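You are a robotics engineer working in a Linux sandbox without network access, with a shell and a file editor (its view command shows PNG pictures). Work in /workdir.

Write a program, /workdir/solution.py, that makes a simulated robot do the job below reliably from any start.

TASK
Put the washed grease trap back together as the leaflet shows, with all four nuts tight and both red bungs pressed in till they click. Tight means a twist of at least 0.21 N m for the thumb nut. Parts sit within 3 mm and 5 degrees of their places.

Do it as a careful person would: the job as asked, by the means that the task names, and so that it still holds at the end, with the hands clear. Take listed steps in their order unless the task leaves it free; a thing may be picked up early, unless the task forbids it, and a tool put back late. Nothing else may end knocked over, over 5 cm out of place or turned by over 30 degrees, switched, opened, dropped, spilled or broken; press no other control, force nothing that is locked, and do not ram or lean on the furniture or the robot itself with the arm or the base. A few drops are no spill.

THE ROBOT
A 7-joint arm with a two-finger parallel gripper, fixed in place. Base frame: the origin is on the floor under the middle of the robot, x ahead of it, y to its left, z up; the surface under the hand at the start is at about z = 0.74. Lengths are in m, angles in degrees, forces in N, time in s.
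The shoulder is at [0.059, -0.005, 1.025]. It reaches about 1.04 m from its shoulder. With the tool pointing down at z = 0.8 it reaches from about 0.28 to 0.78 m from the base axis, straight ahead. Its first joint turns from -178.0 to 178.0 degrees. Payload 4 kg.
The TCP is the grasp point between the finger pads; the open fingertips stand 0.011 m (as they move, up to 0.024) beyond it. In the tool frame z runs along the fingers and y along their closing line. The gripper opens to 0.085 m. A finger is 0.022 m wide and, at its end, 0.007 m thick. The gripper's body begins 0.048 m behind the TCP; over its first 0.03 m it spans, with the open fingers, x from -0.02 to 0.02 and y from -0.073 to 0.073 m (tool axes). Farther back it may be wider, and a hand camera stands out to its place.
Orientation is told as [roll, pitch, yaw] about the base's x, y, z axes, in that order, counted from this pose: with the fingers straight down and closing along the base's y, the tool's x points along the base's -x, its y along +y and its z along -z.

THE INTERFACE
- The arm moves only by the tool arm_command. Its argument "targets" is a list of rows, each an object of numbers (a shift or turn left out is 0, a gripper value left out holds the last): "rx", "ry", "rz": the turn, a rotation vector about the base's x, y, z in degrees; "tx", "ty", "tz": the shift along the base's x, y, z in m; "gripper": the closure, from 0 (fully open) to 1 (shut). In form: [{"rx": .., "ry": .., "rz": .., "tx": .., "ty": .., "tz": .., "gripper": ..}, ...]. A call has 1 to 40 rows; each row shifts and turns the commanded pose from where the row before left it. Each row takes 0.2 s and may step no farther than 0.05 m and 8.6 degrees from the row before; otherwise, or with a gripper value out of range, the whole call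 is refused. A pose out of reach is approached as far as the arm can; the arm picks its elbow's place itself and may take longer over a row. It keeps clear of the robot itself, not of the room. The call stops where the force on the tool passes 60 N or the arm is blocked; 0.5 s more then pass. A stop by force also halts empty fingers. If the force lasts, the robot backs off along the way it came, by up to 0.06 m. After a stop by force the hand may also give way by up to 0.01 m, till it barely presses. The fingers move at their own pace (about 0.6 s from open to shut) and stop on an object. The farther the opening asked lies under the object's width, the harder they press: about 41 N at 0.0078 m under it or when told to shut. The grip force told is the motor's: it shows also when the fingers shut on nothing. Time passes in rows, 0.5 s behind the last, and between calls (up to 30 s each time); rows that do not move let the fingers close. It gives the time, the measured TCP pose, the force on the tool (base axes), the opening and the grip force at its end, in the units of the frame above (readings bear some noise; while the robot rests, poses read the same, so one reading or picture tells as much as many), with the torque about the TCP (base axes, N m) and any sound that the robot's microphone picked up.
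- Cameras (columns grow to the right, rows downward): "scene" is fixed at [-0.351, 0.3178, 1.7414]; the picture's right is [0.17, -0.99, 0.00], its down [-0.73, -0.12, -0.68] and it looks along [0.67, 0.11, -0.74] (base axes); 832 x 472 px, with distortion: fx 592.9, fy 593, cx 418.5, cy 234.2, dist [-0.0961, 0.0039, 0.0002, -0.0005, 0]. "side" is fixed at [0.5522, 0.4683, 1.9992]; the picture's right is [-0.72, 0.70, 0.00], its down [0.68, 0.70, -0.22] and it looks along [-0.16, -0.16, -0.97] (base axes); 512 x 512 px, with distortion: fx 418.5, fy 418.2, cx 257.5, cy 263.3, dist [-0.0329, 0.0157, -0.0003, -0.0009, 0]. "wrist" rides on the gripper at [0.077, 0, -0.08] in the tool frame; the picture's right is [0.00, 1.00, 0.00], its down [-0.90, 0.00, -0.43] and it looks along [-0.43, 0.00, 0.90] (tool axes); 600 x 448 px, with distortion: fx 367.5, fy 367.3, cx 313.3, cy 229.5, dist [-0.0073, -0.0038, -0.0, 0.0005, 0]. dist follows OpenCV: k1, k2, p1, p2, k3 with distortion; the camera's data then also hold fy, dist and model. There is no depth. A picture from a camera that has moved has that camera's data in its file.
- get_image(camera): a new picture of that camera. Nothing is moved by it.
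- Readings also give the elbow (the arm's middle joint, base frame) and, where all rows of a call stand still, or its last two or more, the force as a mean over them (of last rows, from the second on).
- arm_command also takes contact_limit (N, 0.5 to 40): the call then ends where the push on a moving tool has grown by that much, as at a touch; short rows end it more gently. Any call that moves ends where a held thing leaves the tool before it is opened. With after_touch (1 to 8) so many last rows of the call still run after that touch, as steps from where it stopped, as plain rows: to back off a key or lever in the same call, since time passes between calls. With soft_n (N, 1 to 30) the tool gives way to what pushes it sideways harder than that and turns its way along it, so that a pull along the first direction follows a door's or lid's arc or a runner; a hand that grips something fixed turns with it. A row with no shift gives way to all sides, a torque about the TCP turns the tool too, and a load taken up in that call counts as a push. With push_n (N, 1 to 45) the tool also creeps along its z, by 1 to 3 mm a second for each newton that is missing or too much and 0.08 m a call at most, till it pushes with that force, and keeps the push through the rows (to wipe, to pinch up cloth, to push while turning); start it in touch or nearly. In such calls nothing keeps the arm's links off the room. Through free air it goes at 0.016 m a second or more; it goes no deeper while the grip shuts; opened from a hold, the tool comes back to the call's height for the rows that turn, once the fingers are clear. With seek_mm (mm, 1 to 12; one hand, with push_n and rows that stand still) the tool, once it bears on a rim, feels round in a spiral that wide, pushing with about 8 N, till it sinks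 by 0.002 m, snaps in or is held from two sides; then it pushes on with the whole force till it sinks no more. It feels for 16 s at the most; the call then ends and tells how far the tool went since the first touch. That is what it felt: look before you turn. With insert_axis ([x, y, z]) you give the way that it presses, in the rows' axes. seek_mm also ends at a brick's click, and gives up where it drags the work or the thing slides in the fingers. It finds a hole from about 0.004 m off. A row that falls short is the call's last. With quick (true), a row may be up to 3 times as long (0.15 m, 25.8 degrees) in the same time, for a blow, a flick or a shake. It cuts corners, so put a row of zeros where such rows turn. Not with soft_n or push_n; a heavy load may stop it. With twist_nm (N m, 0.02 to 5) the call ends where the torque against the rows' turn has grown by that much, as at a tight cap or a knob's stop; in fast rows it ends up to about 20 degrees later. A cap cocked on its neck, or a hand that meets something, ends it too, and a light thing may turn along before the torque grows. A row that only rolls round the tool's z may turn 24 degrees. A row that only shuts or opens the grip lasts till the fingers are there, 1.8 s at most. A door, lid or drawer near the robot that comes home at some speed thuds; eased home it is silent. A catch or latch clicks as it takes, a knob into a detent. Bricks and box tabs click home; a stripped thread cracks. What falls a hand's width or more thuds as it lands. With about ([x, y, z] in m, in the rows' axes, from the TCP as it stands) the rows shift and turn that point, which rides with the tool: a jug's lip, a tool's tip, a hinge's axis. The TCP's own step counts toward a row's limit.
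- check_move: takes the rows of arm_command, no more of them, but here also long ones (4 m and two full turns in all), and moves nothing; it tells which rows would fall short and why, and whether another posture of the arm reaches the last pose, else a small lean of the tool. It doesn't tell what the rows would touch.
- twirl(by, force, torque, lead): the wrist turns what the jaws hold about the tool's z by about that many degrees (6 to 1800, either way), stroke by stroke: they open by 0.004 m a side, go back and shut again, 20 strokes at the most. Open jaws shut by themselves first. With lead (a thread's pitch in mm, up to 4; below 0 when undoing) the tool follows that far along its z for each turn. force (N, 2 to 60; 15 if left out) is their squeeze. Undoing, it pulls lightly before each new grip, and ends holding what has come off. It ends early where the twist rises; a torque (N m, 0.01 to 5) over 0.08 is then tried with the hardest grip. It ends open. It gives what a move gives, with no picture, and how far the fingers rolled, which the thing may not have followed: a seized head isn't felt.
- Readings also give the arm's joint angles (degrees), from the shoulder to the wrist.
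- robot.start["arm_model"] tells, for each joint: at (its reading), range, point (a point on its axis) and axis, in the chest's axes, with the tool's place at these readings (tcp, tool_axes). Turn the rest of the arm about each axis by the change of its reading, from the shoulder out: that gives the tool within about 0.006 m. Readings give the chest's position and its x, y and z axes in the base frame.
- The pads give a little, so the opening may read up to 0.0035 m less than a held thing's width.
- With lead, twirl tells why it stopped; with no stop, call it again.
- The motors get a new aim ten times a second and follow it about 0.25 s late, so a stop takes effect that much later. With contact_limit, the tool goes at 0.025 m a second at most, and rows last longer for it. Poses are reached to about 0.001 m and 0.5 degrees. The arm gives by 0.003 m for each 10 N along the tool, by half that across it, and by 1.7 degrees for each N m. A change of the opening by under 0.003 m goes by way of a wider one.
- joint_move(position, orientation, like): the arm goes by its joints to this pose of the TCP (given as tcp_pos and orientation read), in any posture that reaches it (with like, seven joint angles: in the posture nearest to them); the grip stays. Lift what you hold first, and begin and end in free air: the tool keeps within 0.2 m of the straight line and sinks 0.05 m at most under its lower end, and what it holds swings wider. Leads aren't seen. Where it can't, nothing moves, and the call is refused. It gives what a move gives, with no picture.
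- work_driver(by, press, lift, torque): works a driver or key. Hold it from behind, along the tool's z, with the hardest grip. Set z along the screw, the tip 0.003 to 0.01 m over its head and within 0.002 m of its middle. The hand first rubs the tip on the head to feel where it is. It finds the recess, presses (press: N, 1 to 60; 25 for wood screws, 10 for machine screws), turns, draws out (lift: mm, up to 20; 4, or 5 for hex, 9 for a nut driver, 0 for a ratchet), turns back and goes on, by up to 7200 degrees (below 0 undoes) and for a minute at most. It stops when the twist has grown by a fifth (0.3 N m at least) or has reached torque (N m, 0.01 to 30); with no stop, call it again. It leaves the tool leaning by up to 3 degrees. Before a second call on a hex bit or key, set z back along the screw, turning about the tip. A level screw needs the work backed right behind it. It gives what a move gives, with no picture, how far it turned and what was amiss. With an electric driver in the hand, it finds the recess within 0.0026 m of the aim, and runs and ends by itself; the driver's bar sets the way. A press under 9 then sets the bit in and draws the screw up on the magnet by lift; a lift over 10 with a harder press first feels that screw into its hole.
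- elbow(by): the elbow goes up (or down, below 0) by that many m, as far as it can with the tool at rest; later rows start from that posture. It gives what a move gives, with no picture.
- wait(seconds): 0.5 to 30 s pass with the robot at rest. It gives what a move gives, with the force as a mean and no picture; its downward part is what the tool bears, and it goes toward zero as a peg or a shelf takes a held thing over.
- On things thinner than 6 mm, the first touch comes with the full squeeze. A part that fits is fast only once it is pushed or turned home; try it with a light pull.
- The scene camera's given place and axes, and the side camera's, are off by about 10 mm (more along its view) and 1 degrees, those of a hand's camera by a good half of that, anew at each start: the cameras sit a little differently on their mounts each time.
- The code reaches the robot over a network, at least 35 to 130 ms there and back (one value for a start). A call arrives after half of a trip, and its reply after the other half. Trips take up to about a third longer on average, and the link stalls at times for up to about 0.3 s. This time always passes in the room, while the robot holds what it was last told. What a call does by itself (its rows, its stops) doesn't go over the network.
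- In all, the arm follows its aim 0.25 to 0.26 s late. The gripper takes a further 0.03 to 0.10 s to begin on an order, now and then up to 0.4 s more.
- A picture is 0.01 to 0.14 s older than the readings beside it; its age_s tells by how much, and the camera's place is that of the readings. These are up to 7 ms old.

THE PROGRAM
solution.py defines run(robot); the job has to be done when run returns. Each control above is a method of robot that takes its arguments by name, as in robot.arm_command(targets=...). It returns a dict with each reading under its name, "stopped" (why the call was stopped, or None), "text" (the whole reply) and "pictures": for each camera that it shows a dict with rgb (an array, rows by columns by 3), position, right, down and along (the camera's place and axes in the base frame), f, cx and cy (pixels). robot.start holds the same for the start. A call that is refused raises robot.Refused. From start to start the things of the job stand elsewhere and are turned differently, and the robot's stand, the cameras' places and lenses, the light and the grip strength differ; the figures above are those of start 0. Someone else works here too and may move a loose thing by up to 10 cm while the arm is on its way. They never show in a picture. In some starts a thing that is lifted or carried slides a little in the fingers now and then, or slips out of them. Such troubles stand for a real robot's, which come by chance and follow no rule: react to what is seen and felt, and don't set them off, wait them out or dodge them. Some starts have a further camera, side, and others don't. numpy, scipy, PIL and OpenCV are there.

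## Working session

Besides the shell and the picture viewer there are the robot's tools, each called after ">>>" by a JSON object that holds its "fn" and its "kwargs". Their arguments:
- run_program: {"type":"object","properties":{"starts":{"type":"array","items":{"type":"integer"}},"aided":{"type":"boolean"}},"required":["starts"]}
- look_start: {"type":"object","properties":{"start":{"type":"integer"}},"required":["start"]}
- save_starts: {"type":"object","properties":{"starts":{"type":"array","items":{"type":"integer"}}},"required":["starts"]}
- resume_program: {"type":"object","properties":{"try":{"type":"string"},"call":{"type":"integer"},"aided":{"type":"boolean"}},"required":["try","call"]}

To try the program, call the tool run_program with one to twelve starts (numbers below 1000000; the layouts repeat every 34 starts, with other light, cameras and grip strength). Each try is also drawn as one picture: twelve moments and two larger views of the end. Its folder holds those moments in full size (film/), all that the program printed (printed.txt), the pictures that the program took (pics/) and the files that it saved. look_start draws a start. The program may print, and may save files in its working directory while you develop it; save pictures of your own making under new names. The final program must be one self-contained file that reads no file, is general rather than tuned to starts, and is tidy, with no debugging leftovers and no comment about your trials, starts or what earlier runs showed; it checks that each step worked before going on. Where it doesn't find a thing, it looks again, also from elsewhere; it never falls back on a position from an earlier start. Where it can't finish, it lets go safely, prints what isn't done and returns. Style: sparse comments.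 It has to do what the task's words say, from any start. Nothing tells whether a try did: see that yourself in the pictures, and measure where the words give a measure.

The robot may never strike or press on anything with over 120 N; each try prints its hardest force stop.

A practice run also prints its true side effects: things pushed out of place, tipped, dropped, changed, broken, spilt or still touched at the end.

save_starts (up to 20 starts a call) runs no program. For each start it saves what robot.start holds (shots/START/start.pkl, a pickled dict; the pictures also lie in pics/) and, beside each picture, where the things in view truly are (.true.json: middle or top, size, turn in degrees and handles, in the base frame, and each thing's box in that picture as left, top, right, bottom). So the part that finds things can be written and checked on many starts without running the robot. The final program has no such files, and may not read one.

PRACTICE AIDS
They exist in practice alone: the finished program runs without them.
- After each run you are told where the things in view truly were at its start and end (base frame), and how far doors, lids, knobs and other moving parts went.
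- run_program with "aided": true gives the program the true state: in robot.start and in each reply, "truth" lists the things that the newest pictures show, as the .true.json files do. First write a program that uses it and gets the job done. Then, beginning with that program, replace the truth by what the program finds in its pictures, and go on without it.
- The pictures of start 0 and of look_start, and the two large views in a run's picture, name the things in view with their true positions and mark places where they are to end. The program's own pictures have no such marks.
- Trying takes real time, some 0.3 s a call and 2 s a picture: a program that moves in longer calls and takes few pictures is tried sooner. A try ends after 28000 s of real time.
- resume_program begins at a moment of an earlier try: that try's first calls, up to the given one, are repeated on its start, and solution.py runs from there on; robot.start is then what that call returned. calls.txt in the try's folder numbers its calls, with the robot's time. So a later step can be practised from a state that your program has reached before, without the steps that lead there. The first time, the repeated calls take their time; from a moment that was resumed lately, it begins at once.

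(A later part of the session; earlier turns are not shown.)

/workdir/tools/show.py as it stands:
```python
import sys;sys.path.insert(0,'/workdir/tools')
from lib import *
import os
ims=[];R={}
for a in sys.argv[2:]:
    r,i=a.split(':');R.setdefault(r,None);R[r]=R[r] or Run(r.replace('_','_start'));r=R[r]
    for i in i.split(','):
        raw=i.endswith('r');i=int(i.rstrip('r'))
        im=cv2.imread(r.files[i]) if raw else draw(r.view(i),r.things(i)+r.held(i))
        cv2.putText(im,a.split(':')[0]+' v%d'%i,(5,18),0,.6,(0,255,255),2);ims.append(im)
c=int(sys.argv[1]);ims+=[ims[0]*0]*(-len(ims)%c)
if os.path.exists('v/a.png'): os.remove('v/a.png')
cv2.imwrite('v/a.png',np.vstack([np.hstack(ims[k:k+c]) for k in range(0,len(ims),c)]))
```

```bash
cd /workdir; cat src/f_hand.py
```

```text
# ---------------------------------------------------------------- ways to hold the parts

TILTS = (0, -8, 8, -16, 16, -24, 24, -32, 32, -40, 40, -48, -56)
SPARES = (18 * MM, 7 * MM)
LET_GO = 5 * MM
SQUEEZE = 9 * MM
HOME = 2.5 * MM


def leaning(tilt):
    return abs(tilt) * (0.2 if tilt > 0 else 0.12)


class Hold:
    """Where the pads meet a part (mm): its width there, the band of heights that bears and the fingertips' heights."""

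    def __init__(self, width, band, tips, yaw=0, slides=(0,), rolls=(0,)):
        self.width, self.band, self.tips = width * MM, np.array(band) * MM, np.array(tips) * MM
        self.yaw, self.slides, self.rolls = yaw, np.array(slides) * MM, rolls

    def grasp(self, tilt, tip, slide=0.0, roll=0.0):
        """The tool's pose in the part's frame, with the bearing patch of the pads on the part's axis."""
        axes = tool_axes(0, tilt, roll)
        pad = apply(axes, grid(np.linspace(-11, 11, 12) * MM, [0], tip_length(self.width) - np.arange(37) * MM))
        lift = tip - pad[:, 2].min()
        patch = pad[(pad[:, 2] + lift >= self.band[0]) & (pad[:, 2] + lift <= self.band[1])].mean(0)
        return turn(Z * self.yaw) @ shift((slide - patch[0], -patch[1], lift)) @ axes

    def weakness(self, grasp):
        """The cost of bearing on only a short length of a round part, allowing for a miss of 2 mm."""
        x, _, z = apply(inverse(grasp), grid((-2 * MM, 2 * MM), [0], np.arange(*self.band, 0.25 * MM))).T
        bite = 0.25 * ((np.abs(x) < 11 * MM) & (z < tip_length(self.width))).reshape(2, -1).sum(1).min()
        return 5 * max(0.0, 7 - bite) if bite >= 3 else np.inf


PLATE_SLIDES, SMALL_SLIDES = (0, -20, 20, -40, 40), (0, -3, 3, -6, 6)
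HOLDS = {
    STANDPIPE: Hold(31.7, (30, 66), (40, 48)),
    CARTRIDGE: Hold(25, (72, 88), (66,)),
    BELL: Hold(15.6, (44, 66), (46.5,)),
    ORANGE: Hold(4, (0, 102), (74, 82), 90, PLATE_SLIDES),
    BLUE: Hold(4, (0, 102), (82, 88), 90),
    BLACK: Hold(4, (78, 102), (82, 88), 90, PLATE_SLIDES),
    BASKET: Hold(5.8, (94, 100), (80,), 90, rolls=(0, -15, 15, -30, 30)),
    LID: Hold(9.4, (34, 43), (20,), rolls=(0, -15, 15, -30, 30)),
    COLLAR: Hold(17.5, (0, 9), (1.3,), slides=SMALL_SLIDES),
    NUT: Hold(27.5, (4, 15), (1.8, 5, 9), slides=SMALL_SLIDES),
    BUNG: Hold(31.3, (9, 21), (8.5, 11, 15), slides=SMALL_SLIDES),
}
SQUAT = (COLLAR, NUT, BUNG)


@functools.lru_cache(None)
def grasps_for(shape, angle):
    """Grasps with which a part can be set down tipped by an angle, each with its cost, the plainest first."""
    hold = HOLDS[shape]
    if angle:
        axis, tip = shift(Z * hold.band.mean()) @ turn(-Y * angle), tip_length(hold.width)
        grasps = [(leaning(tilt) + 0.6 * abs(x) + 0.3 * (12 - depth), axis @ tool_axes(0, tilt) @ shift((x * MM, 0, depth * MM - tip)))
                  for tilt, x, depth in grid(TILTS, (0, -4, 4, -8, 8), (1, 3, 5, 8, 12))]
        room = clearance([grasp for _, grasp in grasps], hand_balls(hold.width + 4 * MM), [Thing(shape, np.eye(4))])
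        grasps = itertools.compress(grasps, room > 0)
    else:
        grasps = [(leaning(tilt) + 0.2 * abs(roll) + (0.6 * abs(slide) + tip - hold.tips[0]) / MM, hold.grasp(tilt, tip, slide, roll))
                  for tilt, tip, slide, roll in grid(TILTS, hold.tips, hold.slides, hold.rolls)]
    grasps = [(cost + (0 if shape.period else hold.weakness(grasp)), grasp) for cost, grasp in grasps]
    return sorted((pair for pair in grasps if np.isfinite(pair[0])), key=first)


def spins(shape):
    return np.array([turn(Z * yaw) for yaw in range(0, 360, shape.period or 10)])


def crowding(room):
    return np.where(room > 0, 30 * ramp(room, 8 * MM, 0) ** 2 + 3 * ramp(room, 0.02, 0), np.inf)


class Seat:
    """Where a part belongs (mm, in its base's frame) and at which heights above that it may catch on the way down."""

    def __init__(self, shape, base, x, y, z, gates, mark=None, angle=0):
        self.shape, self.base, self.mark, self.angle = shape, base, mark, angle
        self.local, self.gates = shift(np.array([x, y, z]) * MM), np.array(gates) * MM

    @property
    def pose(self):
        return self.base.pose @ self.local

    @property
    def targets(self):
        if not self.angle:
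            return self.pose @ spins(self.shape)
        return np.array([self.pose @ turn(Z * yaw) @ resting(self.shape, self.angle) for yaw in (70, 90, 110, 250, 270, 290)])

    @property
    def hover(self):
        return self.gates[0] + 12 * MM

    @property
    def perches(self):
        return [apply(self.pose, Z * height) for height in (0, *self.gates)]

    def miss(self, thing):
        return thing.place - self.pose[:3, 3]


Plan = collections.namedtuple("Plan", "cost thing seat grasp opening drag", defaults=(np.inf, *[None] * 5))


def nudges_for(seat):
    """Small shifts to try, nearest first, where a part catches on its way in."""
    if seat.shape in (ORANGE, BLUE, BLACK):
        steps = [(x, y, yaw) for size in (1, 2) for x, y, yaw in
                 size * np.array([(0, 1.8, 0), (0, -1.8, 0), (2, 0, 0), (-2, 0, 0), (0, 0, 1.5), (0, 0, -1.5)])]
    else:
        size = 1.2 if seat.mark or seat.shape is LID else 2
        steps = [*circle(6) * size, *circle(12) * 2 * size]
        if seat.shape is LID:
            steps[6:6] = [(*step[:2], yaw) for step in (0 * X, *circle(4) * size) for yaw in (-0.5, 0.5)]
    return [seat.pose @ stand(x * MM, y * MM, 0, yaw) @ inverse(seat.pose) for x, y, yaw in [0 * X, *steps]]


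# ---------------------------------------------------------------- picking and placing

class Hand:
    def __init__(self, scene):
        self.scene, self.arm = scene, scene.arm
        self.shape = self.grip = self.trace = self.origin = self.dropped = None

    def costs(self, poses, heights, balls, things, lenience=MM, lift=raised):
        """How awkward it is to come down to each tool pose; infinite where it cannot be done."""
        top = lift(poses, max(heights))
        cost = self.arm.strain(poses, 5 * lenience) + self.arm.strain(top, 0.045) / 2
        cost += np.maximum(norm(self.arm.wrist(top)) - FARTHEST, 0) / lenience
        fine = np.isfinite(cost)
        if fine.any():
            path = np.concatenate([lift(poses[fine], height) for height in heights])
            cost[fine] += crowding(clearance(path, balls, things, 0.02).reshape(len(heights), -1).min(0))
        return cost

    def placing_costs(self, seat, grasp):
        poses = seat.targets @ grasp
        balls = hand_balls(HOLDS[seat.shape].width + 2 * LET_GO * (seat.shape is NUT))
        heights = np.linspace(0, seat.hover, int(seat.hover / 0.03) + 2)
        cost = self.costs(poses, heights, balls, self.scene.things(), 2.5 * MM if seat.shape.period else MM)
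        if seat.shape is NUT and seat.mark:
            room = np.array([turning_room(cost, index) for index in range(len(cost))])
            cost = np.where(room >= 50, 1500 / (np.minimum(room, 240) + 1), np.inf)
        return poses, cost

    def plan_move(self, thing, seat, toll, best):
        """The best grasp both to take a thing and to seat it, if with the toll that beats the best plan so far."""
        hold, others = HOLDS[thing.shape], self.scene.things(thing)
        for oddness, grasp in grasps_for(thing.shape, seat.angle):
            grasps, placing = spins(thing.shape) @ grasp, None
            axes = (thing.pose @ grasps)[:, 2]
            grasps = grasps[(axes[:, 2] < -0.45) & (np.abs(axes[:, 1]) < (0.6 if thing.shape.period else 0.1))]
            for extra, spare in zip((0, 4), SPARES):
                if toll + oddness + extra >= best.cost or not len(grasps):
                    break
                if placing is None:
                    placing = self.placing_costs(seat, grasp)[1].min()
                base = toll + oddness + extra + placing
                if base < best.cost:
                    balls = np.vstack([hand_balls(hold.width + spare), hand_balls(hold.width)])
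                    cost = base + self.costs(thing.pose @ grasps, (0, 0.012, 0.035, 0.06), balls, others, MM, drawn_back)
                    if cost.min() < best.cost:
                        best = Plan(cost.min(), thing, seat, grasps[cost.argmin()], hold.width + spare)
        return best

    def plan_detour(self, thing, toll, best):
        """A move to a free spot, on which a fallen part is also turned toward upright."""
        for angle in (0, 30, -30, 90, -90, 180):
            if abs(angle) < slant(thing.pose) + 20 and (abs(angle) != 30 or thing.shape is COLLAR):
                for spot in self.free_spots(thing):
                    seat = Seat(thing.shape, spot, 0, 0, 0, [20], angle=angle)
                    best = self.plan_move(thing, seat, toll + 10 + 0.7 * abs(angle), best)
        return best

    def plan_drag(self, thing, seat, toll, best):
        """A slide of a small part into the open, under the shut fingers, after which it can be taken."""
        others = self.scene.things(thing)
        steps, table = circle(16) * 0.022, inverse(self.scene.bench.pose)
        paths = thing.middle + steps[:, None] * np.linspace(0, 1, 6)[:, None]
        low, high = (np.min([other.distance(paths + Z * rise, thing.bottom + 2 * MM + rise) for other in others], axis=0)
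                     for rise in (0, 0.05))
        radius = thing.shape.solids[:, 3].max()
        free = (low.min(1) > np.minimum(low[:, 0] - MM, radius)) & (apply(table, paths[:, -1])[:, 0] > radius + 5 * MM)
        room = np.minimum(low[:, -1], 0.035) + 0.5 * np.minimum(high[:, -1], 0.08)
        for step in steps[free][np.argsort(-room[free])][:4:3]:
            moved, bound = Thing(thing.shape, shift(step) @ thing.pose), Plan(best.cost)
            after = self.plan_detour(moved, toll + 12, self.plan_move(moved, seat, 12, bound))
            if after.thing or np.isinf(best.cost):
                pose = self.fingertip_pose(np.r_[thing.middle[:2], thing.spans()[1].max()] + step / 8, others, step)
                if pose is not None:
                    best = Plan(min(after.cost, 500), thing, grasp=pose, drag=step)
        return best

    def plan(self, parts, seat):
        """The next move toward getting one of the parts onto the seat."""
        best, toll = Plan(), np.inf
        for oddness, grasp in grasps_for(seat.shape, 0):
            if oddness < toll:
                toll = min(toll, oddness + self.placing_costs(seat, grasp)[1].min())
        for thing in parts:
            best = self.plan_move(thing, seat, 0, best)
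        for thing in parts:
            if best.cost > toll + 10 and not thing.shape.period:
                best = self.plan_detour(thing, toll, best)
            if best.cost > toll + 12 and thing.shape in SQUAT:
                best = self.plan_drag(thing, seat, toll, best)
        if not best.thing:
            raise Failed("the hand cannot get at it")
        return best

    def fingertip_pose(self, point, others, step=0 * X):
        """The tool's pose with the shut fingers' end on a point, from where they can also move by a step."""
        options = []
        for tilt in TILTS:
            end = X * 0.01 * np.sign(tilt) + Z * tip_length(0)
            poses = shift(point) @ spins(BUNG) @ tool_axes(0, tilt) @ shift(-end)
            cost = sum(self.costs(shift(way) @ poses, (3 * MM, 0.03), hand_balls(0), others) for way in (0 * X, step))
            options.append((cost.min() + 2 * leaning(tilt), poses[cost.argmin()]))
        cost, pose = min(options, key=first)
        return pose if np.isfinite(cost) else None

    def drag(self, pose, step):
        arm = self.arm
        self.scene.travel(raised(pose, 0.03), 0.0)
        if not arm.settle(raised(pose, 4 * MM)) and arm.feel(raised(pose, -5 * MM), 2.5):
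            arm.follow([], rest=3, push_n=2.5)
            arm.follow([shift(step) @ arm.aim], step=3 * MM, push_n=2.5)
        self.back_off(0.06)

    def pick(self, thing, grasp, opening):
        """Takes a thing; false if it turns out not to be where it was."""
        arm, scene, width = self.arm, self.scene, HOLDS[thing.shape].width
        scene.travel(drawn_back(thing.pose @ grasp, 0.06), opening)
        views = []
        for height in (0.03, 0, 0):
            views.append(scene.look())
            seen = scene.refine(thing, views)
            if not seen or norm(seen.middle - thing.middle) > 5 * MM:
                return self.back_off(0.07)
            thing.pose = seen.pose
            if height and thing.shape in SQUAT:
                scene.track_trays(views, (14, 8, 4))
                if clearance([thing.pose @ grasp], hand_balls(opening), scene.trays())[0] < 0:
                    return self.back_off(0.07)
            goal = drawn_back(thing.pose @ grasp, height)
            if norm(goal[:3, 3] - arm.pose[:3, 3]) > 0.7 * MM and arm.feel(goal, 4, 2):
                if arm.pose[2, 3] > goal[2, 3] + 1.5 * MM:
                    return self.back_off(0.07)
        arm.set_gap(max(0.0, width - SQUEEZE))
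        if abs(arm.gap - width) > 2.5 * MM:
            arm.set_gap(opening)
            return self.back_off(0.07)
        scene.loose.remove(thing)
        self.shape = thing.shape
        self.carry(self.squeezed(thing, inverse(grasp)))
        self.origin, self.trace = self.held(), traced(self.held(), scene.look())
        log("grip", arm.gap / MM, arm.reading["grip_force"], len(self.trace.edges), self.held())  #DBG
        if arm.feel(raised(arm.aim, 0.012), 9, 0):
            arm.follow([self.tool_for(self.origin.pose)])
            raise Stuck("it is stuck")
        arm.follow([raised(arm.aim, 0.04)], step=0.015)
        return True

    def carry(self, grip):
        arm, balls, self.grip = self.arm, self.shape.balls, grip
        arm.load, arm.foot = np.c_[apply(grip, balls[:, :3]), balls[:, 3]], grip[:3, 3]
        arm.least_gap = (HOLDS[self.shape].width + arm.asked_gap) / 2

    def squeezed(self, thing, planned):
        """The part's pose in the hand, once the pads have centred and squared it."""
        pinch = Z * HOLDS[thing.shape].band[1]
        drift = apply(inverse(self.arm.pose) @ thing.pose, pinch) - apply(planned, pinch)
        rock = turn_between(planned, inverse(self.arm.pose) @ thing.pose)
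        return shift(drift * (1, 0, 1)) @ swing(apply(planned, pinch), rock * Y) @ planned

    def back_off(self, height):
        self.arm.follow([(raised if self.shape else drawn_back)(self.arm.aim, height)], step=0.02, rest=2)
        return False

    def held(self):
        return Thing(self.shape, self.arm.pose @ self.grip)

    def tool_for(self, target, height=0.0):
        return raised(target, height) @ inverse(self.grip)

    def height_over(self, target):
        return self.held().place[2] - target[2, 3]

    def check_grip(self, *guesses):
        """Follows the part if it has slid between the pads; returns the view."""
        view = self.scene.look()
        pinch, across = apply(view.tool, Z * 0.014), view.tool[:3, 1]
        moves = freedom(pinch, (0.4, 0.3, 2), (0.3, 1, 0.3), np.c_[unit(np.cross(across, Z)), across, Z])

        def tried(pose, size=1.0):
            return fit(Thing(self.trace, pose), [view], moves * size, (), (5, 3))

        best, score = _, still = tried(self.held().pose, np.array([0.3, 1, 0.06, 1, 0.1, 1]))
        slid = [raised(swing(pinch, across * rock) @ self.held().pose, -drop * MM)
                for drop, rock in itertools.product((0, 2, -2, 4, 6, 8, 11, 14, 17, 20), (0, -4, 4, -9, 9))]
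        for seen, worth in map(tried, [*slid, *guesses]):
            if worth > max(score + 0.02, still + 0.15, 0.3):
                best, score = seen, worth
        log("in hand", (best.place - self.held().place) / MM, slant(best.pose), still, score, self.held())  #DBG
        if score > still:
            self.carry(inverse(view.tool) @ best.pose)
            log("SLID", self.held())  #DBG
        return view

    def bring(self, seat):
        """Carries the held part over its seat; returns the pose that it is to end in."""
        scene = self.scene
        for _ in range(3):
            poses, cost = self.placing_costs(seat, inverse(self.grip))
            if not np.isfinite(cost.min()):
                raise Failed("it cannot be put in place the way it is held")
            cost += [norm(turn_between(self.arm.aim, pose)) / 200 for pose in poses]
            over = raised(poses[cost.argmin()], seat.hover)
            scene.travel(self.aside(over) if seat.mark else over)
            view = self.check_grip()
            if seat.base is not scene.tank or self.shape is LID or scene.track_tank([view], [self.held()]):
                break
            log("TANK LOST")  #DBG
            scene.find_tank_again()
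        if seat.mark:
            self.aim_at_mark(seat, view)
        return seat.targets[cost.argmin()]

    def aside(self, pose):
        """A pose near by from which the camera sees past the held part to what is under it."""
        back, balls = unit(pose[:3, 0] * (-1, -1, 0)), np.vstack([hand_balls(self.arm.gap), self.arm.load])
        poses = [self.arm.drawn_in(shift((back * away + Z * rise) * MM) @ pose)
                 for rise, away in itertools.product((12, 25, 40), (35, 27, 19))]
        return poses[clearance(poses, balls, self.scene.things(), 5 * MM).argmax()]

    def aim_at_mark(self, seat, view):
        mark = Thing(seat.mark, seat.pose @ shift(-Z * (seat.mark.height if seat.mark is COLLAR else seat.local[2, 3])))
        seen, score = fit(mark, [view], freedom(mark.place, (0.8, 0.8, 0)), [self.held()], (7, 4, 3))
        log("mark", (seen.place - mark.place) / MM, score)  #DBG
        if score > 0.4:
            seat.local = inverse(seat.base.pose) @ shift(seen.place - mark.place) @ seat.pose

    def lower(self, target, seat, near):
        """Lets the part down until it bears, feeling about where it catches; returns the target as it was found."""
        arm = self.arm
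        for gate, floor in zip(seat.gates, [*(seat.gates[1:] + 7 * MM), -3 * MM]):
            if self.height_over(target) > gate + 3 * MM:
                arm.settle(self.tool_for(target, gate + 3 * MM))
            for limit in (4, 8, 8, 9):
                if not arm.feel(self.tool_for(target, floor), limit):
                    break
                if self.height_over(target) > near:
                    self.check_grip(*(swing(target[:3, 3], arm.pose[:3, 1] * rock) @ target for rock in range(-9, 10, 3)))
                if self.height_over(target) <= near:
                    return target
                log("caught at", self.height_over(target) / MM, arm.force, self.held())  #DBG
                if self.height_over(target) > gate - 8 * MM and not seat.mark:
                    target = self.peck(target, nudges_for(seat))
                elif self.height_over(target) > gate - 5 * MM and limit > 4:
                    target = self.seek(target)
        return target

    def seek(self, target):
        arm = self.arm
        arm.follow([], rest=3, push_n=8, seek_mm=4, insert_axis=[0, 0, -1])
        arm.aim = raised(arm.aim, -2 * MM * (not arm.reading["stopped"]))
        arm.follow([raised(arm.aim, 2 * MM)])
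        arm.relax()
        log("seek", (self.held().place - target[:3, 3]) / MM, arm.force, self.held())  #DBG
        arm.aim = arm.pose
        return shift((self.held().place - target[:3, 3]) * (1, 1, 0)) @ target

    def peck(self, target, nudges):
        arm, height = self.arm, self.height_over(target)
        for nudge in nudges:
            trial = nudge @ target
            arm.follow([raised(arm.aim, 3 * MM), self.tool_for(trial, height + 3 * MM)], rest=2)
            arm.settle(self.tool_for(trial, height + 2 * MM))
            arm.feel(self.tool_for(trial, height - 4 * MM), 5)
            if self.height_over(target) < height - 2.5 * MM:
                log("pecked in", (trial[:3, 3] - target[:3, 3]) / MM, turn_between(target, trial))  #DBG
                return trial
        raise Failed("it does not go in")

    def release(self):
        self.dropped, self.shape = self.held(), None
        self.arm.unload()
        self.arm.set_gap(HOLDS[self.dropped.shape].width + LET_GO)
        return self.dropped

    def set_down(self, seat):
        self.arm.feel(self.tool_for(self.bring(seat), -0.01), 3)
        return self.release()

    def put_back(self):
        """Returns the held part to where it was taken from, or at least onto whatever is under it."""
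        target = self.origin.pose
        try:
            if norm(self.held().place - self.origin.place) > 0.02:
                self.back_off(max(0.0, min(0.13, TABLE + 0.15 - self.held().bottom)))
                self.scene.travel(self.tool_for(target, 0.05))
                self.check_grip()
            self.lower(target, Seat(self.shape, self.origin, 0, 0, 0, [14]), 6 * MM)
        except Slipped:
            pass
        except Failed:
            self.arm.least_gap = -1.0
            self.arm.feel(raised(self.arm.aim, TABLE - self.held().bottom), 3)

    def free_spots(self, thing):
        """Clear spots on the table or the small tray where a part can be stood, each facing away from the robot."""
        scene, others = self.scene, self.scene.things(thing)
        cells = apply(scene.bench.pose, grid(np.arange(0.08, 0.5, 0.02), np.arange(-0.5, 0.51, 0.02), [0.01]))
        low = np.min([other.distance(cells, TABLE + 6 * MM) for other in others], axis=0) - max(0.016, thing.shape.extent / 2)
        high = np.min([other.distance(cells + Z * 0.06, TABLE + 0.03) for other in others], axis=0)
        away = cells - self.arm.shoulder
        cost = np.abs(norm(away[:, :2]) - 0.48) - 2 * np.minimum(high, 0.14) - 4 * np.minimum(low, 0.03)
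        for tray in scene.trays():
            if tray.shape is not TRAYS[-1]:
                low[tray.distance(cells - Z * 8 * MM) < 0] = 0
        spots = []
        for index in np.argsort(cost):
            if low[index] > 0.01 and len(spots) < 2 and all(norm(cells[index] - spot.place) > 0.1 for spot in spots):
                spots.append(Thing(BENCH, stand(*cells[index, :2], scene.floor_under(cells[index]), heading(away[index]))))
        return spots


def turning_room(cost, index):
    """Degrees that the hand can turn clockwise from one of evenly spaced yaws."""
    clear = np.roll(cost, -index - 1)[::-1] < 25
    return (np.argmin(np.r_[clear, False]) - 1) * 360 / len(cost)
```

```bash
cd /workdir; cat src/g_job.py src/z_debug.py
```

```text
# ---------------------------------------------------------------- the thumb nuts

PITCH = 1.25 * MM
TIGHT = 0.21
FREE_RUN = 1800


class NutDriver:
    """Runs one nut down its stud in strokes about the stud's axis, leaning where the arm is short."""

    def __init__(self, hand, seat):
        self.hand, self.arm, self.seat = hand, hand.arm, seat
        self.place = self.stance = None

    def turned(self, angle, sink=0.0, step=8.2):
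        count = int(abs(angle) / step) + 1
        return [raised(swing(self.place, -Z * angle * t) @ self.arm.aim, -sink * t) for t in np.arange(1, count + 1) / count]

    def room(self):
        poses = np.array([swing(self.place, -Z * angle) @ self.arm.aim for angle in range(10, 271, 10)])
        clear = np.isfinite(self.arm.strain(poses)) & (clearance(poses, hand_balls(0.036), self.hand.scene.things()) > MM)
        return 10 * int(np.argmin(np.r_[clear, False]))

    def start(self, target):
        """Turns the held nut onto the stud until it withstands a light pull."""
        arm, hand = self.arm, self.hand
        for nudge in nudges_for(self.seat)[:7]:
            trial = nudge @ target
            if self.place is not None:
                hand.back_off(0.012)
                hand.check_grip()
                hand.scene.travel(hand.tool_for(trial, 0.02))
            arm.settle(hand.tool_for(trial, 10 * MM))
            if not arm.feel(hand.tool_for(trial, 2 * MM), 3):
                raise Failed("it missed the stud")
            self.place = hand.held().place
            angle = min(self.room(), 150)
            log("nut touch", (self.place - trial[:3, 3]) / MM, angle, hand.held())  #DBG
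            arm.follow([raised(arm.aim, -1.7 * MM)], rest=1)
            arm.follow(self.turned(angle, PITCH * angle / 360), rest=1, twist_nm=0.25)
            self.place, height = hand.held().place, arm.pose[2, 3]
            arm.follow([raised(arm.aim, height + 2.5 * MM - arm.aim[2, 3])], rest=2)
            log("pull", arm.force, (arm.pose[2, 3] - height) / MM, hand.held())  #DBG
            if arm.pose[2, 3] < height + MM:
                arm.follow([raised(arm.aim, -2.5 * MM)])
                return
        raise Failed("it does not take the thread")

    def centre(self):
        nut, scene = Thing(NUT, shift(self.place)), self.hand.scene
        seen, score = fit(nut, [scene.look()], freedom(self.place, (2, 2, 0)), (), (8, 4, 3))
        log("centre", (seen.place - self.place) / MM, score, seen)  #DBG
        if score > 0.45:
            self.place = seen.place

    def best_stance(self):
        """The grasp, about the nut's foot, from which the longest stroke can be made."""
        options = []
        for tilt in TILTS:
            poses, cost = self.hand.placing_costs(self.seat, HOLDS[NUT].grasp(tilt, MM))
            options.append((cost.min() + 0.15 * abs(tilt), shift(-self.seat.pose[:3, 3]) @ poses[cost.argmin()]))
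        return min(options, key=first)[1]

    def stroke(self, angle, squeeze, twist, step=8.2):
        """Grips, turns, opens and goes back; returns whether the twist was reached, and the angle turned."""
        arm, width = self.arm, HOLDS[NUT].width
        arm.set_gap(width - squeeze)
        if abs(arm.gap - width) > 2 * MM:
            raise Failed("it came off the stud")
        begin, left = arm.aim, max(0.0, self.place[2] - self.seat.pose[2, 3])
        stop = arm.follow(self.turned(angle, min(left, PITCH * angle / 360), step), twist_nm=twist)
        if stop:
            angle = (10 - turn_between(begin, arm.pose)[2]) % 360 - 10
        log("stroke", twist, angle, bool(stop), arm.force, arm.gap / MM, left / MM, Thing(NUT, shift(self.place)))  #DBG
        self.place = self.place - Z * min(left, PITCH * angle / 360)
        astray = norm(arm.force[:2]) > 4
        arm.set_gap(0.038)
        arm.follow([*self.turned(-angle)[:-1], shift(self.place) @ self.stance], rest=2)
        if astray:
            self.centre()
            arm.settle(shift(self.place) @ self.stance)
        return "torque" in (stop or ""), angle

    def run_down(self, place):
        """Spins the nut down with a light grip, then pulls it tight; true once it has withstood the twist twice."""
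        self.place, self.stance = place, self.best_stance()
        self.hand.back_off(0.025)
        self.hand.scene.travel(raised(shift(self.place) @ self.stance, 0.025), 0.038)
        self.centre()
        self.arm.settle(shift(self.place) @ self.stance)
        length, total, resisted = max(30, self.room() // 30 * 30), 0, False
        while total < 1.7 * FREE_RUN:
            firm = resisted or total + length / 2 > FREE_RUN
            resisted, angle = self.stroke(length, SQUEEZE if firm else 3.5 * MM, 0.18 if firm else 0.14)
            total += max(angle, 30)
            if firm and resisted:
                for twist in TIGHT + np.array([0.09, 0.05, 0.025, 0.01]):
                    if all(self.stroke(min(length, 60), SQUEEZE, float(twist), 6.1)[0] for _ in range(2)):
                        log("NOTE tight", twist, total)  #DBG
                        return True
        return False


# ---------------------------------------------------------------- the job

def leaflet_steps(tank):
    over_rim = RIM - 7
    steps = [Seat(STANDPIPE, tank, SOCKETS["standpipe"], 0, 7, [over_rim, 18]),
             Seat(CARTRIDGE, tank, SOCKETS["cartridge"], 0, 7, [over_rim, 18]),
             Seat(BELL, tank, SOCKETS["standpipe"], 0, 39, [RIM - 39, 34])]
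    steps += [Seat(shape, tank, SLOTS[shape.colour], 0, 7, [over_rim, 93]) for shape in (ORANGE, BLUE, BLACK)]
    steps += [Seat(BASKET, tank, -89.5, 0, 7, [over_rim]), Seat(LID, tank, 0, 0, RIM, [20])]
    steps += [Seat(COLLAR, tank, x, y, RIM + 3, [17], STUD) for x, y in STUDS]
    steps += [Seat(NUT, tank, x, y, RIM + 12, [8], COLLAR) for x, y in STUDS[[0, 3, 1, 2]]]
    return steps + [Seat(BUNG, tank, x, 0, RIM + 1.4, [7], PORT) for x in PORTS]


class Job:
    def __init__(self, robot):
        self.arm = Arm(robot)
        self.scene = Scene(self.arm)
        self.hand = Hand(self.scene)
        self.steps = []

    def fetch(self, seat):
        """Gets a part for the seat into the hand, first moving it into the open or upright where that is needed."""
        scene, hand = self.scene, self.hand
        for _ in range(10):
            if not any(thing.shape is seat.shape for thing in scene.loose):
                scene.take_stock([seat.shape], [], FLAT)
            parts = [thing for thing in scene.loose if thing.shape is seat.shape]
            if not parts:
                raise Failed("it is nowhere to be seen")
            plan = hand.plan(parts, seat)
            thing = plan.thing
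            describe(plan, seat)  #DBG
            if plan.drag is not None:
                hand.drag(plan.grasp, plan.drag)
            elif hand.pick(thing, plan.grasp, plan.opening):
                if plan.seat is seat:
                    return
                thing, hand.dropped = hand.set_down(plan.seat), None
                hand.back_off(0.06)
            scene.find_again(thing)
        raise Failed("it could not be picked up")

    def clicked(self):
        return "snap" in self.arm.heard or "click" in self.arm.heard

    def press_bung(self, seat):
        """Presses on the bung's head with the shut fingers until it clicks."""
        arm, hand = self.arm, self.hand
        pose = hand.fingertip_pose(apply(seat.pose, Z * BUNG.height), self.scene.things())
        for force in (25, 40):
            if pose is not None and not self.clicked():
                hand.back_off(0.04)
                self.scene.travel(raised(pose, 0.025), 0.0)
                arm.settle(raised(pose, 0.01))
                arm.feel(raised(pose, -0.016), force)
                log("pressed", arm.heard, (arm.pose[:3, 3] - pose[:3, 3]) / MM)  #DBG
        return self.clicked()

    def insert(self, seat):
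        """Puts the held part onto its seat."""
        hand = self.hand
        target = hand.bring(seat)
        self.arm.heard = ""
        if seat.shape is NUT:
            NutDriver(hand, seat).start(target)
            return
        near = 6 * MM if seat.shape is BUNG else HOME
        height = hand.height_over(hand.lower(target, seat, near))
        log("seated", height / MM, self.arm.force, hand.held())  #DBG
        if height > max(near, seat.gates[-1] - 5 * MM):
            raise Failed("it does not go in")

    def fit_part(self, seat):
        """Fetches a part, seats it, lets it go and makes it fast; true if it was felt to be home."""
        fast = False
        try:
            self.fetch(seat)
            self.insert(seat)
        except Stuck:
            if norm(seat.miss(self.hand.origin)[:2]) > 5 * MM:
                raise
            fast = True
        part = self.hand.release()
        if seat.shape is NUT:
            return NutDriver(self.hand, seat).run_down(part.place)
        if seat.shape is BUNG:
            return self.press_bung(seat) or fast
        return abs(seat.miss(part)[2]) < HOME

    def attempt(self, seat):
        """One go at fitting a part; returns what went wrong, or None."""
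        scene, hand = self.scene, self.hand
        hand.dropped = None
        try:
            felt, fault = self.fit_part(seat), "it is not home"
        except Failed as failure:
            log("NOTE fault", str(failure), hand.shape and hand.held())  #DBG
            felt, fault = False, str(failure)
            if hand.shape and not isinstance(failure, Slipped):
                hand.put_back()
            if hand.shape:
                hand.release()
        if not hand.dropped:
            return fault
        hand.back_off(max(0.07, min(seat.hover, 0.97 - self.arm.pose[2, 3])))
        if norm(seat.miss(hand.dropped)[:2]) < 0.02:
            views = [scene.look()]
            if seat.shape is not LID:
                scene.track_tank(views, [Thing(seat.shape, seat.pose)])
            thing = Thing(seat.shape, seat.pose)
            if (felt or seat.shape not in (NUT, BUNG)) and scene.confirm(thing, views, 1 if felt else 2):
                scene.mounted.append(thing)
                return None
            log("NOT CONFIRMED")  #DBG
        scene.find_again(hand.dropped, seat.perches)
        for thing in scene.loose:
            if felt and thing.shape is seat.shape and norm(seat.miss(thing)) < 3 * MM and slant(thing.pose) < 4:
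                scene.loose.remove(thing)
                scene.mounted.append(thing)
                return None
        return fault

    def mount(self, seat):
        log("=====", seat.shape.name)  #DBG
        for _ in range(6):
            fault = self.attempt(seat)
            if not fault:
                return
        raise Failed(f"{seat.shape.name}: {fault}")

    def assemble(self):
        self.scene.survey()
        self.steps = leaflet_steps(self.scene.tank)
        while self.steps:
            snapshot(self)  #DBG
            self.mount(self.steps[0])
            self.steps.pop(0)

    def withdraw(self):
        arm = self.arm
        with contextlib.suppress(Failed):
            self.scene.travel(arm.drawn_in(raised(arm.aim, max(0.0, TABLE + 0.3 - arm.aim[2, 3]))))


def run(robot):
    job = Job(robot)
    try:
        job.assemble()
        print("The grease trap is back together.")
    except Failed as failure:
        left = [seat.shape.name for seat in job.steps] or ["all parts"]
        print(f"Not done ({failure}). Still to fit: {', '.join(left)}.")
    job.withdraw()
# ================= debug layer
import pickle, time, traceback, base64
class D: robot=None; job=None; calls=0; views=[]; truth=[]; t=0; snaps=[]; pic=None; f=None; hist=[]
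RESUME=None
def _true(th):
    c=[t for t in D.truth if th.shape.name.split()[0] in t['name'].split()]
    if not c: return '<?>'
    t=min(c,key=lambda t:norm(th.middle-t['centre']));e=(th.middle-t['centre'])*1000
    return '<err %.1f %.1f %.1f t%d>'%(*e,t['tilt']) if norm(e)<60 else '<far>'
def _fmt(a):
    if isinstance(a,Thing): return _true(a)
    if isinstance(a,(float,np.floating)): return '%.3g'%a if abs(a)>=.1 else '%.3f'%a
    if isinstance(a,(list,tuple,np.ndarray)): return '['+' '.join(_fmt(x) for x in a)+']'
    return str(a)
def log(*a): print('%d v%d %.0fs'%(D.calls,len(D.views)-1,D.t),*map(_fmt,a))
def describe(p,seat):
    t=p.thing
    if p.drag is not None: return log('NOTE chosen DRAG',p.cost,p.drag/MM,t.middle,slant(t.pose))
    w=t.pose@p.grasp
    log(('' if p.seat is seat else 'NOTE via %d '%p.seat.angle)+'chosen',p.cost,'tilt',int(round(np.degrees(np.arcsin(-w[2,0])))),p.grasp[:3,3]/MM,p.opening/MM,t.middle,slant(t.pose))
def trace(arm,rows,limits):
    r=arm.reading;heard=''.join(l for l in r['text'].splitlines() if 'heard' in l)
    D.f.write('%d %.1f n%d %s p%s miss%s %s F%s T%s g%.1f/%.0f j%s %s %s\n'%(D.calls,r['t'],len(rows),limits or '',r['tcp_pos'],np.round((arm.pose[:3,3]-arm.aim[:3,3])*1000,1),np.round(turn_between(arm.aim,arm.pose),1),arm.force,r['torque'],arm.gap*1000,r['grip_force'],np.round(r['joint angles']).astype(int),heard,r['stopped'] or ''))
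    s=r['stopped'] or ''.join(l for l in r['text'].splitlines() if 'out of reach' in l)[44:]
    if heard or (s and 'changed by as much' not in s and 'torque grew' not in s): log('!!',heard,s[:150],arm.force,arm.gap*1000)
def _dump(L): return [(t.shape.name,TRAYS.index(t.shape) if t.shape in TRAYS else 0,t.pose) for t in L if t]
def _load(L):
    S={s.name:s for s in (*PARTS,TANK,LEAFLET,BENCH)}
    return [Thing(TRAYS[i] if n=='tray' else S[n],p) for n,i,p in L]
def keep(arm,view):
    h=D.job.hand
    D.views.append(dict({k:v for k,v in D.pic.items() if k!='rgb'},call=D.calls,tool=view.tool,gap=view.gap,things=_dump(D.job.scene.things()),truth=D.truth,held=h.shape and (h.shape.name,h.grip)))
def snapshot(job):
    s=job.scene
    D.snaps.append(dict(call=D.calls,tank=s.tank.pose,fixtures=_dump(s.fixtures),loose=_dump(s.loose),mounted=_dump(s.mounted),left=len(job.steps),offset=job.arm.camera.offset,white=job.arm.camera.white,aim=job.arm.aim,asked=job.arm.asked_gap,model=D.robot.start['arm_model']))
class Spy:
    def __init__(s,r): s.r=r;s.start=dict(r.start);s.Refused=r.Refused
    def __getattr__(s,n):
        def f(**k):
            r=getattr(s.r,n)(**k);D.calls+=1;D.t=r.get('t',D.t)
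            if r.get('truth'): D.truth=r['truth'];D.hist.append((D.calls,D.t,r.get('tcp_pos'),r.get('orientation'),r.get('finger_gap'),r['truth']))
            if n=='get_image': D.pic=r['pictures'][k['camera']]
            return r
        return f
_init=Job.__init__
def _spy_init(self,robot): D.job=self;_init(self,robot)
Job.__init__=_spy_init
_run=run
def run(robot):
    D.robot=Spy(robot);D.f=open('trace.txt','w');t0=time.time()
    try:
        if RESUME:
            r=D.robot.wait(seconds=.5);st=D.st=min(pickle.loads(base64.b64decode(RESUME)),key=lambda s:norm(s['aim'][:3,3]-r['tcp_pos']));D.calls=st['call']+1;D.robot.start=dict(r,arm_model=st['model'])
            def survey(s):
                a=s.arm;a.camera.offset,a.camera.white,a.aim,a.asked_gap=st['offset'],st['white'],st['aim'],st['asked']
                s.tank=Thing(TANK,st['tank']);s.fixtures,s.loose,s.mounted=(_load(st[k]) for k in ('fixtures','loose','mounted'));s.bench=s.fixtures[0];s.look()
            Scene.survey=survey;steps=leaflet_steps
            globals()['leaflet_steps']=lambda tank:steps(tank)[-st['left']:][:st.get('count',99)]
        _run(D.robot)
    except Exception: log('EXC',traceback.format_exc())
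    D.f.close();c=D.job.arm.camera
    pickle.dump(dict(views=D.views,snaps=D.snaps,offset=c.offset,white=c.white,hist=D.hist),open('log.pkl','wb'))
    print('.'*2600);log('END left',len(D.job.steps or []),'real',time.time()-t0,'cpu',time.process_time())
```

```bash
cd /workdir; cat tools/pr.sh tools/ev.sh tools/t.sh; ls runs | tail -14; bash tools/pr.sh 021_start31 | grep -n "=====" ; bash tools/pr.sh 021_start31 | sed -n '/===== basket/,$p' | head -120
```

```text
#!/bin/bash
grep -v '^\.\.\.\.' /workdir/runs/$1/printed.txt | grep -v -E '^\s+[~^]+|^  File|^    | spot | tray ' | cut -c1-${2:-200}
#!/bin/bash
for d in /workdir/runs/$1_start${2:-*}; do echo "=== $(basename $d)"; grep -E "${3:-SLID|SLIPPED|find again|NOT CONF|!!|LOST|pecked|seek|Failed|Error|pressed|NOTE}" $d/printed.txt | grep -v -E 'sank and bears|^  ' | sed 's/; the commanded pose is now the measured one//' | cut -c1-130; done
#!/bin/bash
awk -v a=$2 -v b=$3 '$1>=a&&$1<=b' /workdir/runs/${1/_/_start}/trace.txt | sed -E "s/'contact_limit'/c/; s/ +/ /g; s/stopped in row/ROW/; s/: the force on the tool changed.*/ touch/; s/, /,/g" | cut -c1-${4:-215}
020_start7
020_start9
021_start20
021_start21
021_start23
021_start25
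021_start27
021_start28
021_start30
021_start31
021_start32
021_start33
021_start6
021_start9
4:24 v10 46s ===== standpipe
15:52 v16 106s ===== cartridge
26:77 v22 142s ===== bell
37:103 v28 184s ===== orange baffle
50:133 v35 226s ===== blue baffle
62:154 v41 259s ===== black baffle
77:180 v49 298s ===== basket
180 v49 298s ===== basket
180 v49 298s chosen 5 tilt 0 [-1.68 0.000 103] 23.8 [0.49 0.115 0.793] 0.000
182 v50 304s refine basket [-0.232 1.12 1.12] 0.000 0.708 <err 0.2 -0.4 0.5 t0>
184 v51 306s refine basket [-0.083 0.091 0.000] 0.000 0.737 <err 0.1 -0.4 0.5 t0>
186 v52 309s refine basket [-0.108 -0.080 0.000] 0.000 0.707 <err -0.0 -0.4 0.5 t0>
189 v53 311s grip 5.5 38.6 35 <err 0.1 0.7 0.4 t0>
193 v54 321s in hand [0.422 0.101 3.09] 0.304 0.433 0.726 <err -4.4 -2.0 3.2 t4>
193 v54 321s SLID <err -4.0 -2.0 6.3 t4>
193 v54 321s track [0.095 -0.422] 0.528 0.816 0.682
196 v55 324s in hand [0.479 0.334 0.099] 0.119 0.64 0.64 <err -3.8 -2.0 5.9 t4>
196 v55 324s caught at 113 [-0.5 -1 -1.1] <err -3.8 -2.0 5.9 t4>
282 v55 430s pecked in [-3.63 1.69 0.000] [0.000 0.000 -0.000]
284 v56 432s in hand [2.97 -2.62 -109] 0.991 0.423 0.613 <err -5.6 -4.0 4.7 t8>
284 v56 432s SLID <far>
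284 v56 432s seated 0.948 [-1.1 -0.6 0.7] <far>
287 v57 435s track [-0.255 -0.284] 0.389 0.723 0.71
287 v57 435s CHECK basket [1.32 0.291 0.391] 0.000 0.265 <far>
289 v58 437s CHECK basket [-0.723 -0.993 1.07] 0.000 0.276 <far>
291 v59 440s CHECK basket [0.231 -2.49 0.475] 0.000 0.254 <far>
293 v60 442s CHECK basket [0.714 -2.16 0.637] 0.000 0.191 <far>
295 v61 445s NOT CONFIRMED
295 v61 445s find again basket
371 v95 676s NOTE fault it is nowhere to be seen None
403 v109 780s NOTE fault it is nowhere to be seen None
437 v123 880s NOTE fault it is nowhere to be seen None
470 v137 980s NOTE fault it is nowhere to be seen None
473 v137 989s NOTE unwound [51.6 14.5 9.7 70.6 -2.4 95 2.6]
489 v144 1038s NOTE fault the hand cannot get at it None
Not done (basket: the hand cannot get at it). Still to fit: basket, lid, collar, collar, collar, collar, nut, nut, nut, nut, bung, bung.
490 v144 1040s END left 12 real 953 cpu 91.7
```

```bash
cd /workdir; python3 tools/show.py 3 021_31:52,53,54,55,56,58; bash tools/t.sh 021_31 186 200; cat tools/slides.py; python3 tools/slides.py 021 2>&1 | tail -40
```

```text
187 310.0 n3 {c: 4} p[0.4915,0.1177,0.8474] miss[ 0.2 0.1 -0.2] [ 0.2 0. -0.1] F[ 0.02 -0.24 -0.29] T[0.01,0.03,0.01] g24.1/0 j[ 30 42 19 88 -7 66 -62] 
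188 311.2 n1 p[0.4915,0.1179,0.8474] miss[ 0.1 0.2 -0.1] [-0.3 0. -0. ] F[-0.22 -0.09 0.08] T[0.01,-0.03,0.03] g5.5/39 j[ 30 42 19 88 -6 66 -62] 
190 312.4 n1 {c: 9} p[0.4925,0.1179,0.8601] miss[1.1 0.2 0.6] [-0.4 -0.1 -0.1] F[ 0.1 0.9 -1.6] T[0.02,0.03,0.0] g5.5/39 j[ 30 41 19 87 -6 68 -62] 
191 313.6 n3 p[0.491,0.1185,0.8999] miss[-0.4 0.8 0.4] [-0.4 -0.1 -0.1] F[-0.1 0.1 -1.9] T[-0.02,0.01,0.0] g5.5/38 j[ 31 38 20 85 -5 73 -63] 
192 321.2 n35 p[0.4825,0.5597,0.9732] miss[-1. -0.8 0.7] [ 0.3 0.2 -0.1] F[-0.07 0.33 -2.35] T[0.02,0.01,-0.01] g5.5/39 j[ 48 50 -20 48 22 71 61] 
194 322.9 n3 {c: 4} p[0.4834,0.5601,0.9612] miss[ 0.1 -0.3 0.8] [-0. -0. -0.1] F[-0.05 -0.25 -1.28] T[0.03,0.02,0.02] g5.5/38 j[ 48 50 -20 49 22 70 61] 
195 323.9 n5 {c: 4} p[0.4837,0.5601,0.9608] miss[ 0.4 -0.3 116.4] [-0.2 0.1 -0.1] F[-0.5 -1. -1.1] T[0.0,0.03,0.0] g5.5/38 j[ 48 50 -20 48 22 70 61] ROW 1 touch
197 325.6 n4 p[0.4836,0.5603,0.9641] miss[ 0.3 -0.1 0.3] [-0.1 0. -0.1] F[-0.04 0.19 -2.01] T[-0.01,0.02,-0.03] g5.5/39 j[ 48 50 -20 48 22 70 61] 
198 326.7 n3 {c: 4} p[0.4837,0.5602,0.9629] miss[ 0.4 -0.2 0.1] [-0.1 0. -0.1] F[-0.06 0.06 -2.12] T[0.03,0.02,0.01] g5.5/38 j[ 48 50 -20 48 22 70 61] 
199 327.9 n3 {c: 4} p[0.4835,0.5606,0.9621] miss[ 0.2 0.2 -0.7] [-0.1 0. -0.1] F[-0.3 0.03 -1.81] T[-0.01,0.03,0.01] g5.5/38 j[ 48 50 -20 48 22 70 61] 
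200 329.2 n2 {c: 5} p[0.4835,0.5602,0.9602] miss[ 0.2 -0.2 3.4] [-0.1 0.1 -0.1] F[-0.6 0.5 -1.2] T[-0.03,0.02,0.05] g5.5/38 j[ 48 50 -20 49 22 70 61] ROW 2 touch
import sys;sys.path.insert(0,'/workdir/tools')
from lib import *
np.set_printoptions(precision=0)
for name in sys.argv[1:]:
    L=pickle.load(open(f'runs/{name}/log.pkl','rb'));last=None
    for c,t,p,o,g,tr in L['hist']:
        if p is None: continue
        m=[v for v in L['views'] if v['call']<=c+1]
        h=m[-1]['held'] if m else None
        if not h or h[0]=='bung' or g>HOLDS[ALL[h[0]]].width+.003: last=None;continue
        T=toolpose(p,o);cc=[x for x in tr if h[0].split()[0] in x['name'].split()]
        if not cc: continue
        cc=min(cc,key=lambda x:norm(np.array(x['centre'])-p));q=apply(inverse(T),cc['centre'])*1000
        if last is not None and 1.9<norm(q-last[0]) and norm(last[0])<100: print(name,c,'%.0f'%t,h[0],'d',q-last[0],'tilt',last[1],cc['tilt'],'tool moved',(np.array(p)-last[2])*1000,'gap %.1f'%(g*1000))
        last=(q,cc['tilt'],p)
Traceback (most recent call last):
  File "/workdir/tools/slides.py", line 5, in <module>
    L=pickle.load(open(f'runs/{name}/log.pkl','rb'));last=None
                  ~~~~^^^^^^^^^^^^^^^^^^^^^^^^^^^^^
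FileNotFoundError: [Errno 2] No such file or directory: 'runs/021/log.pkl'
```

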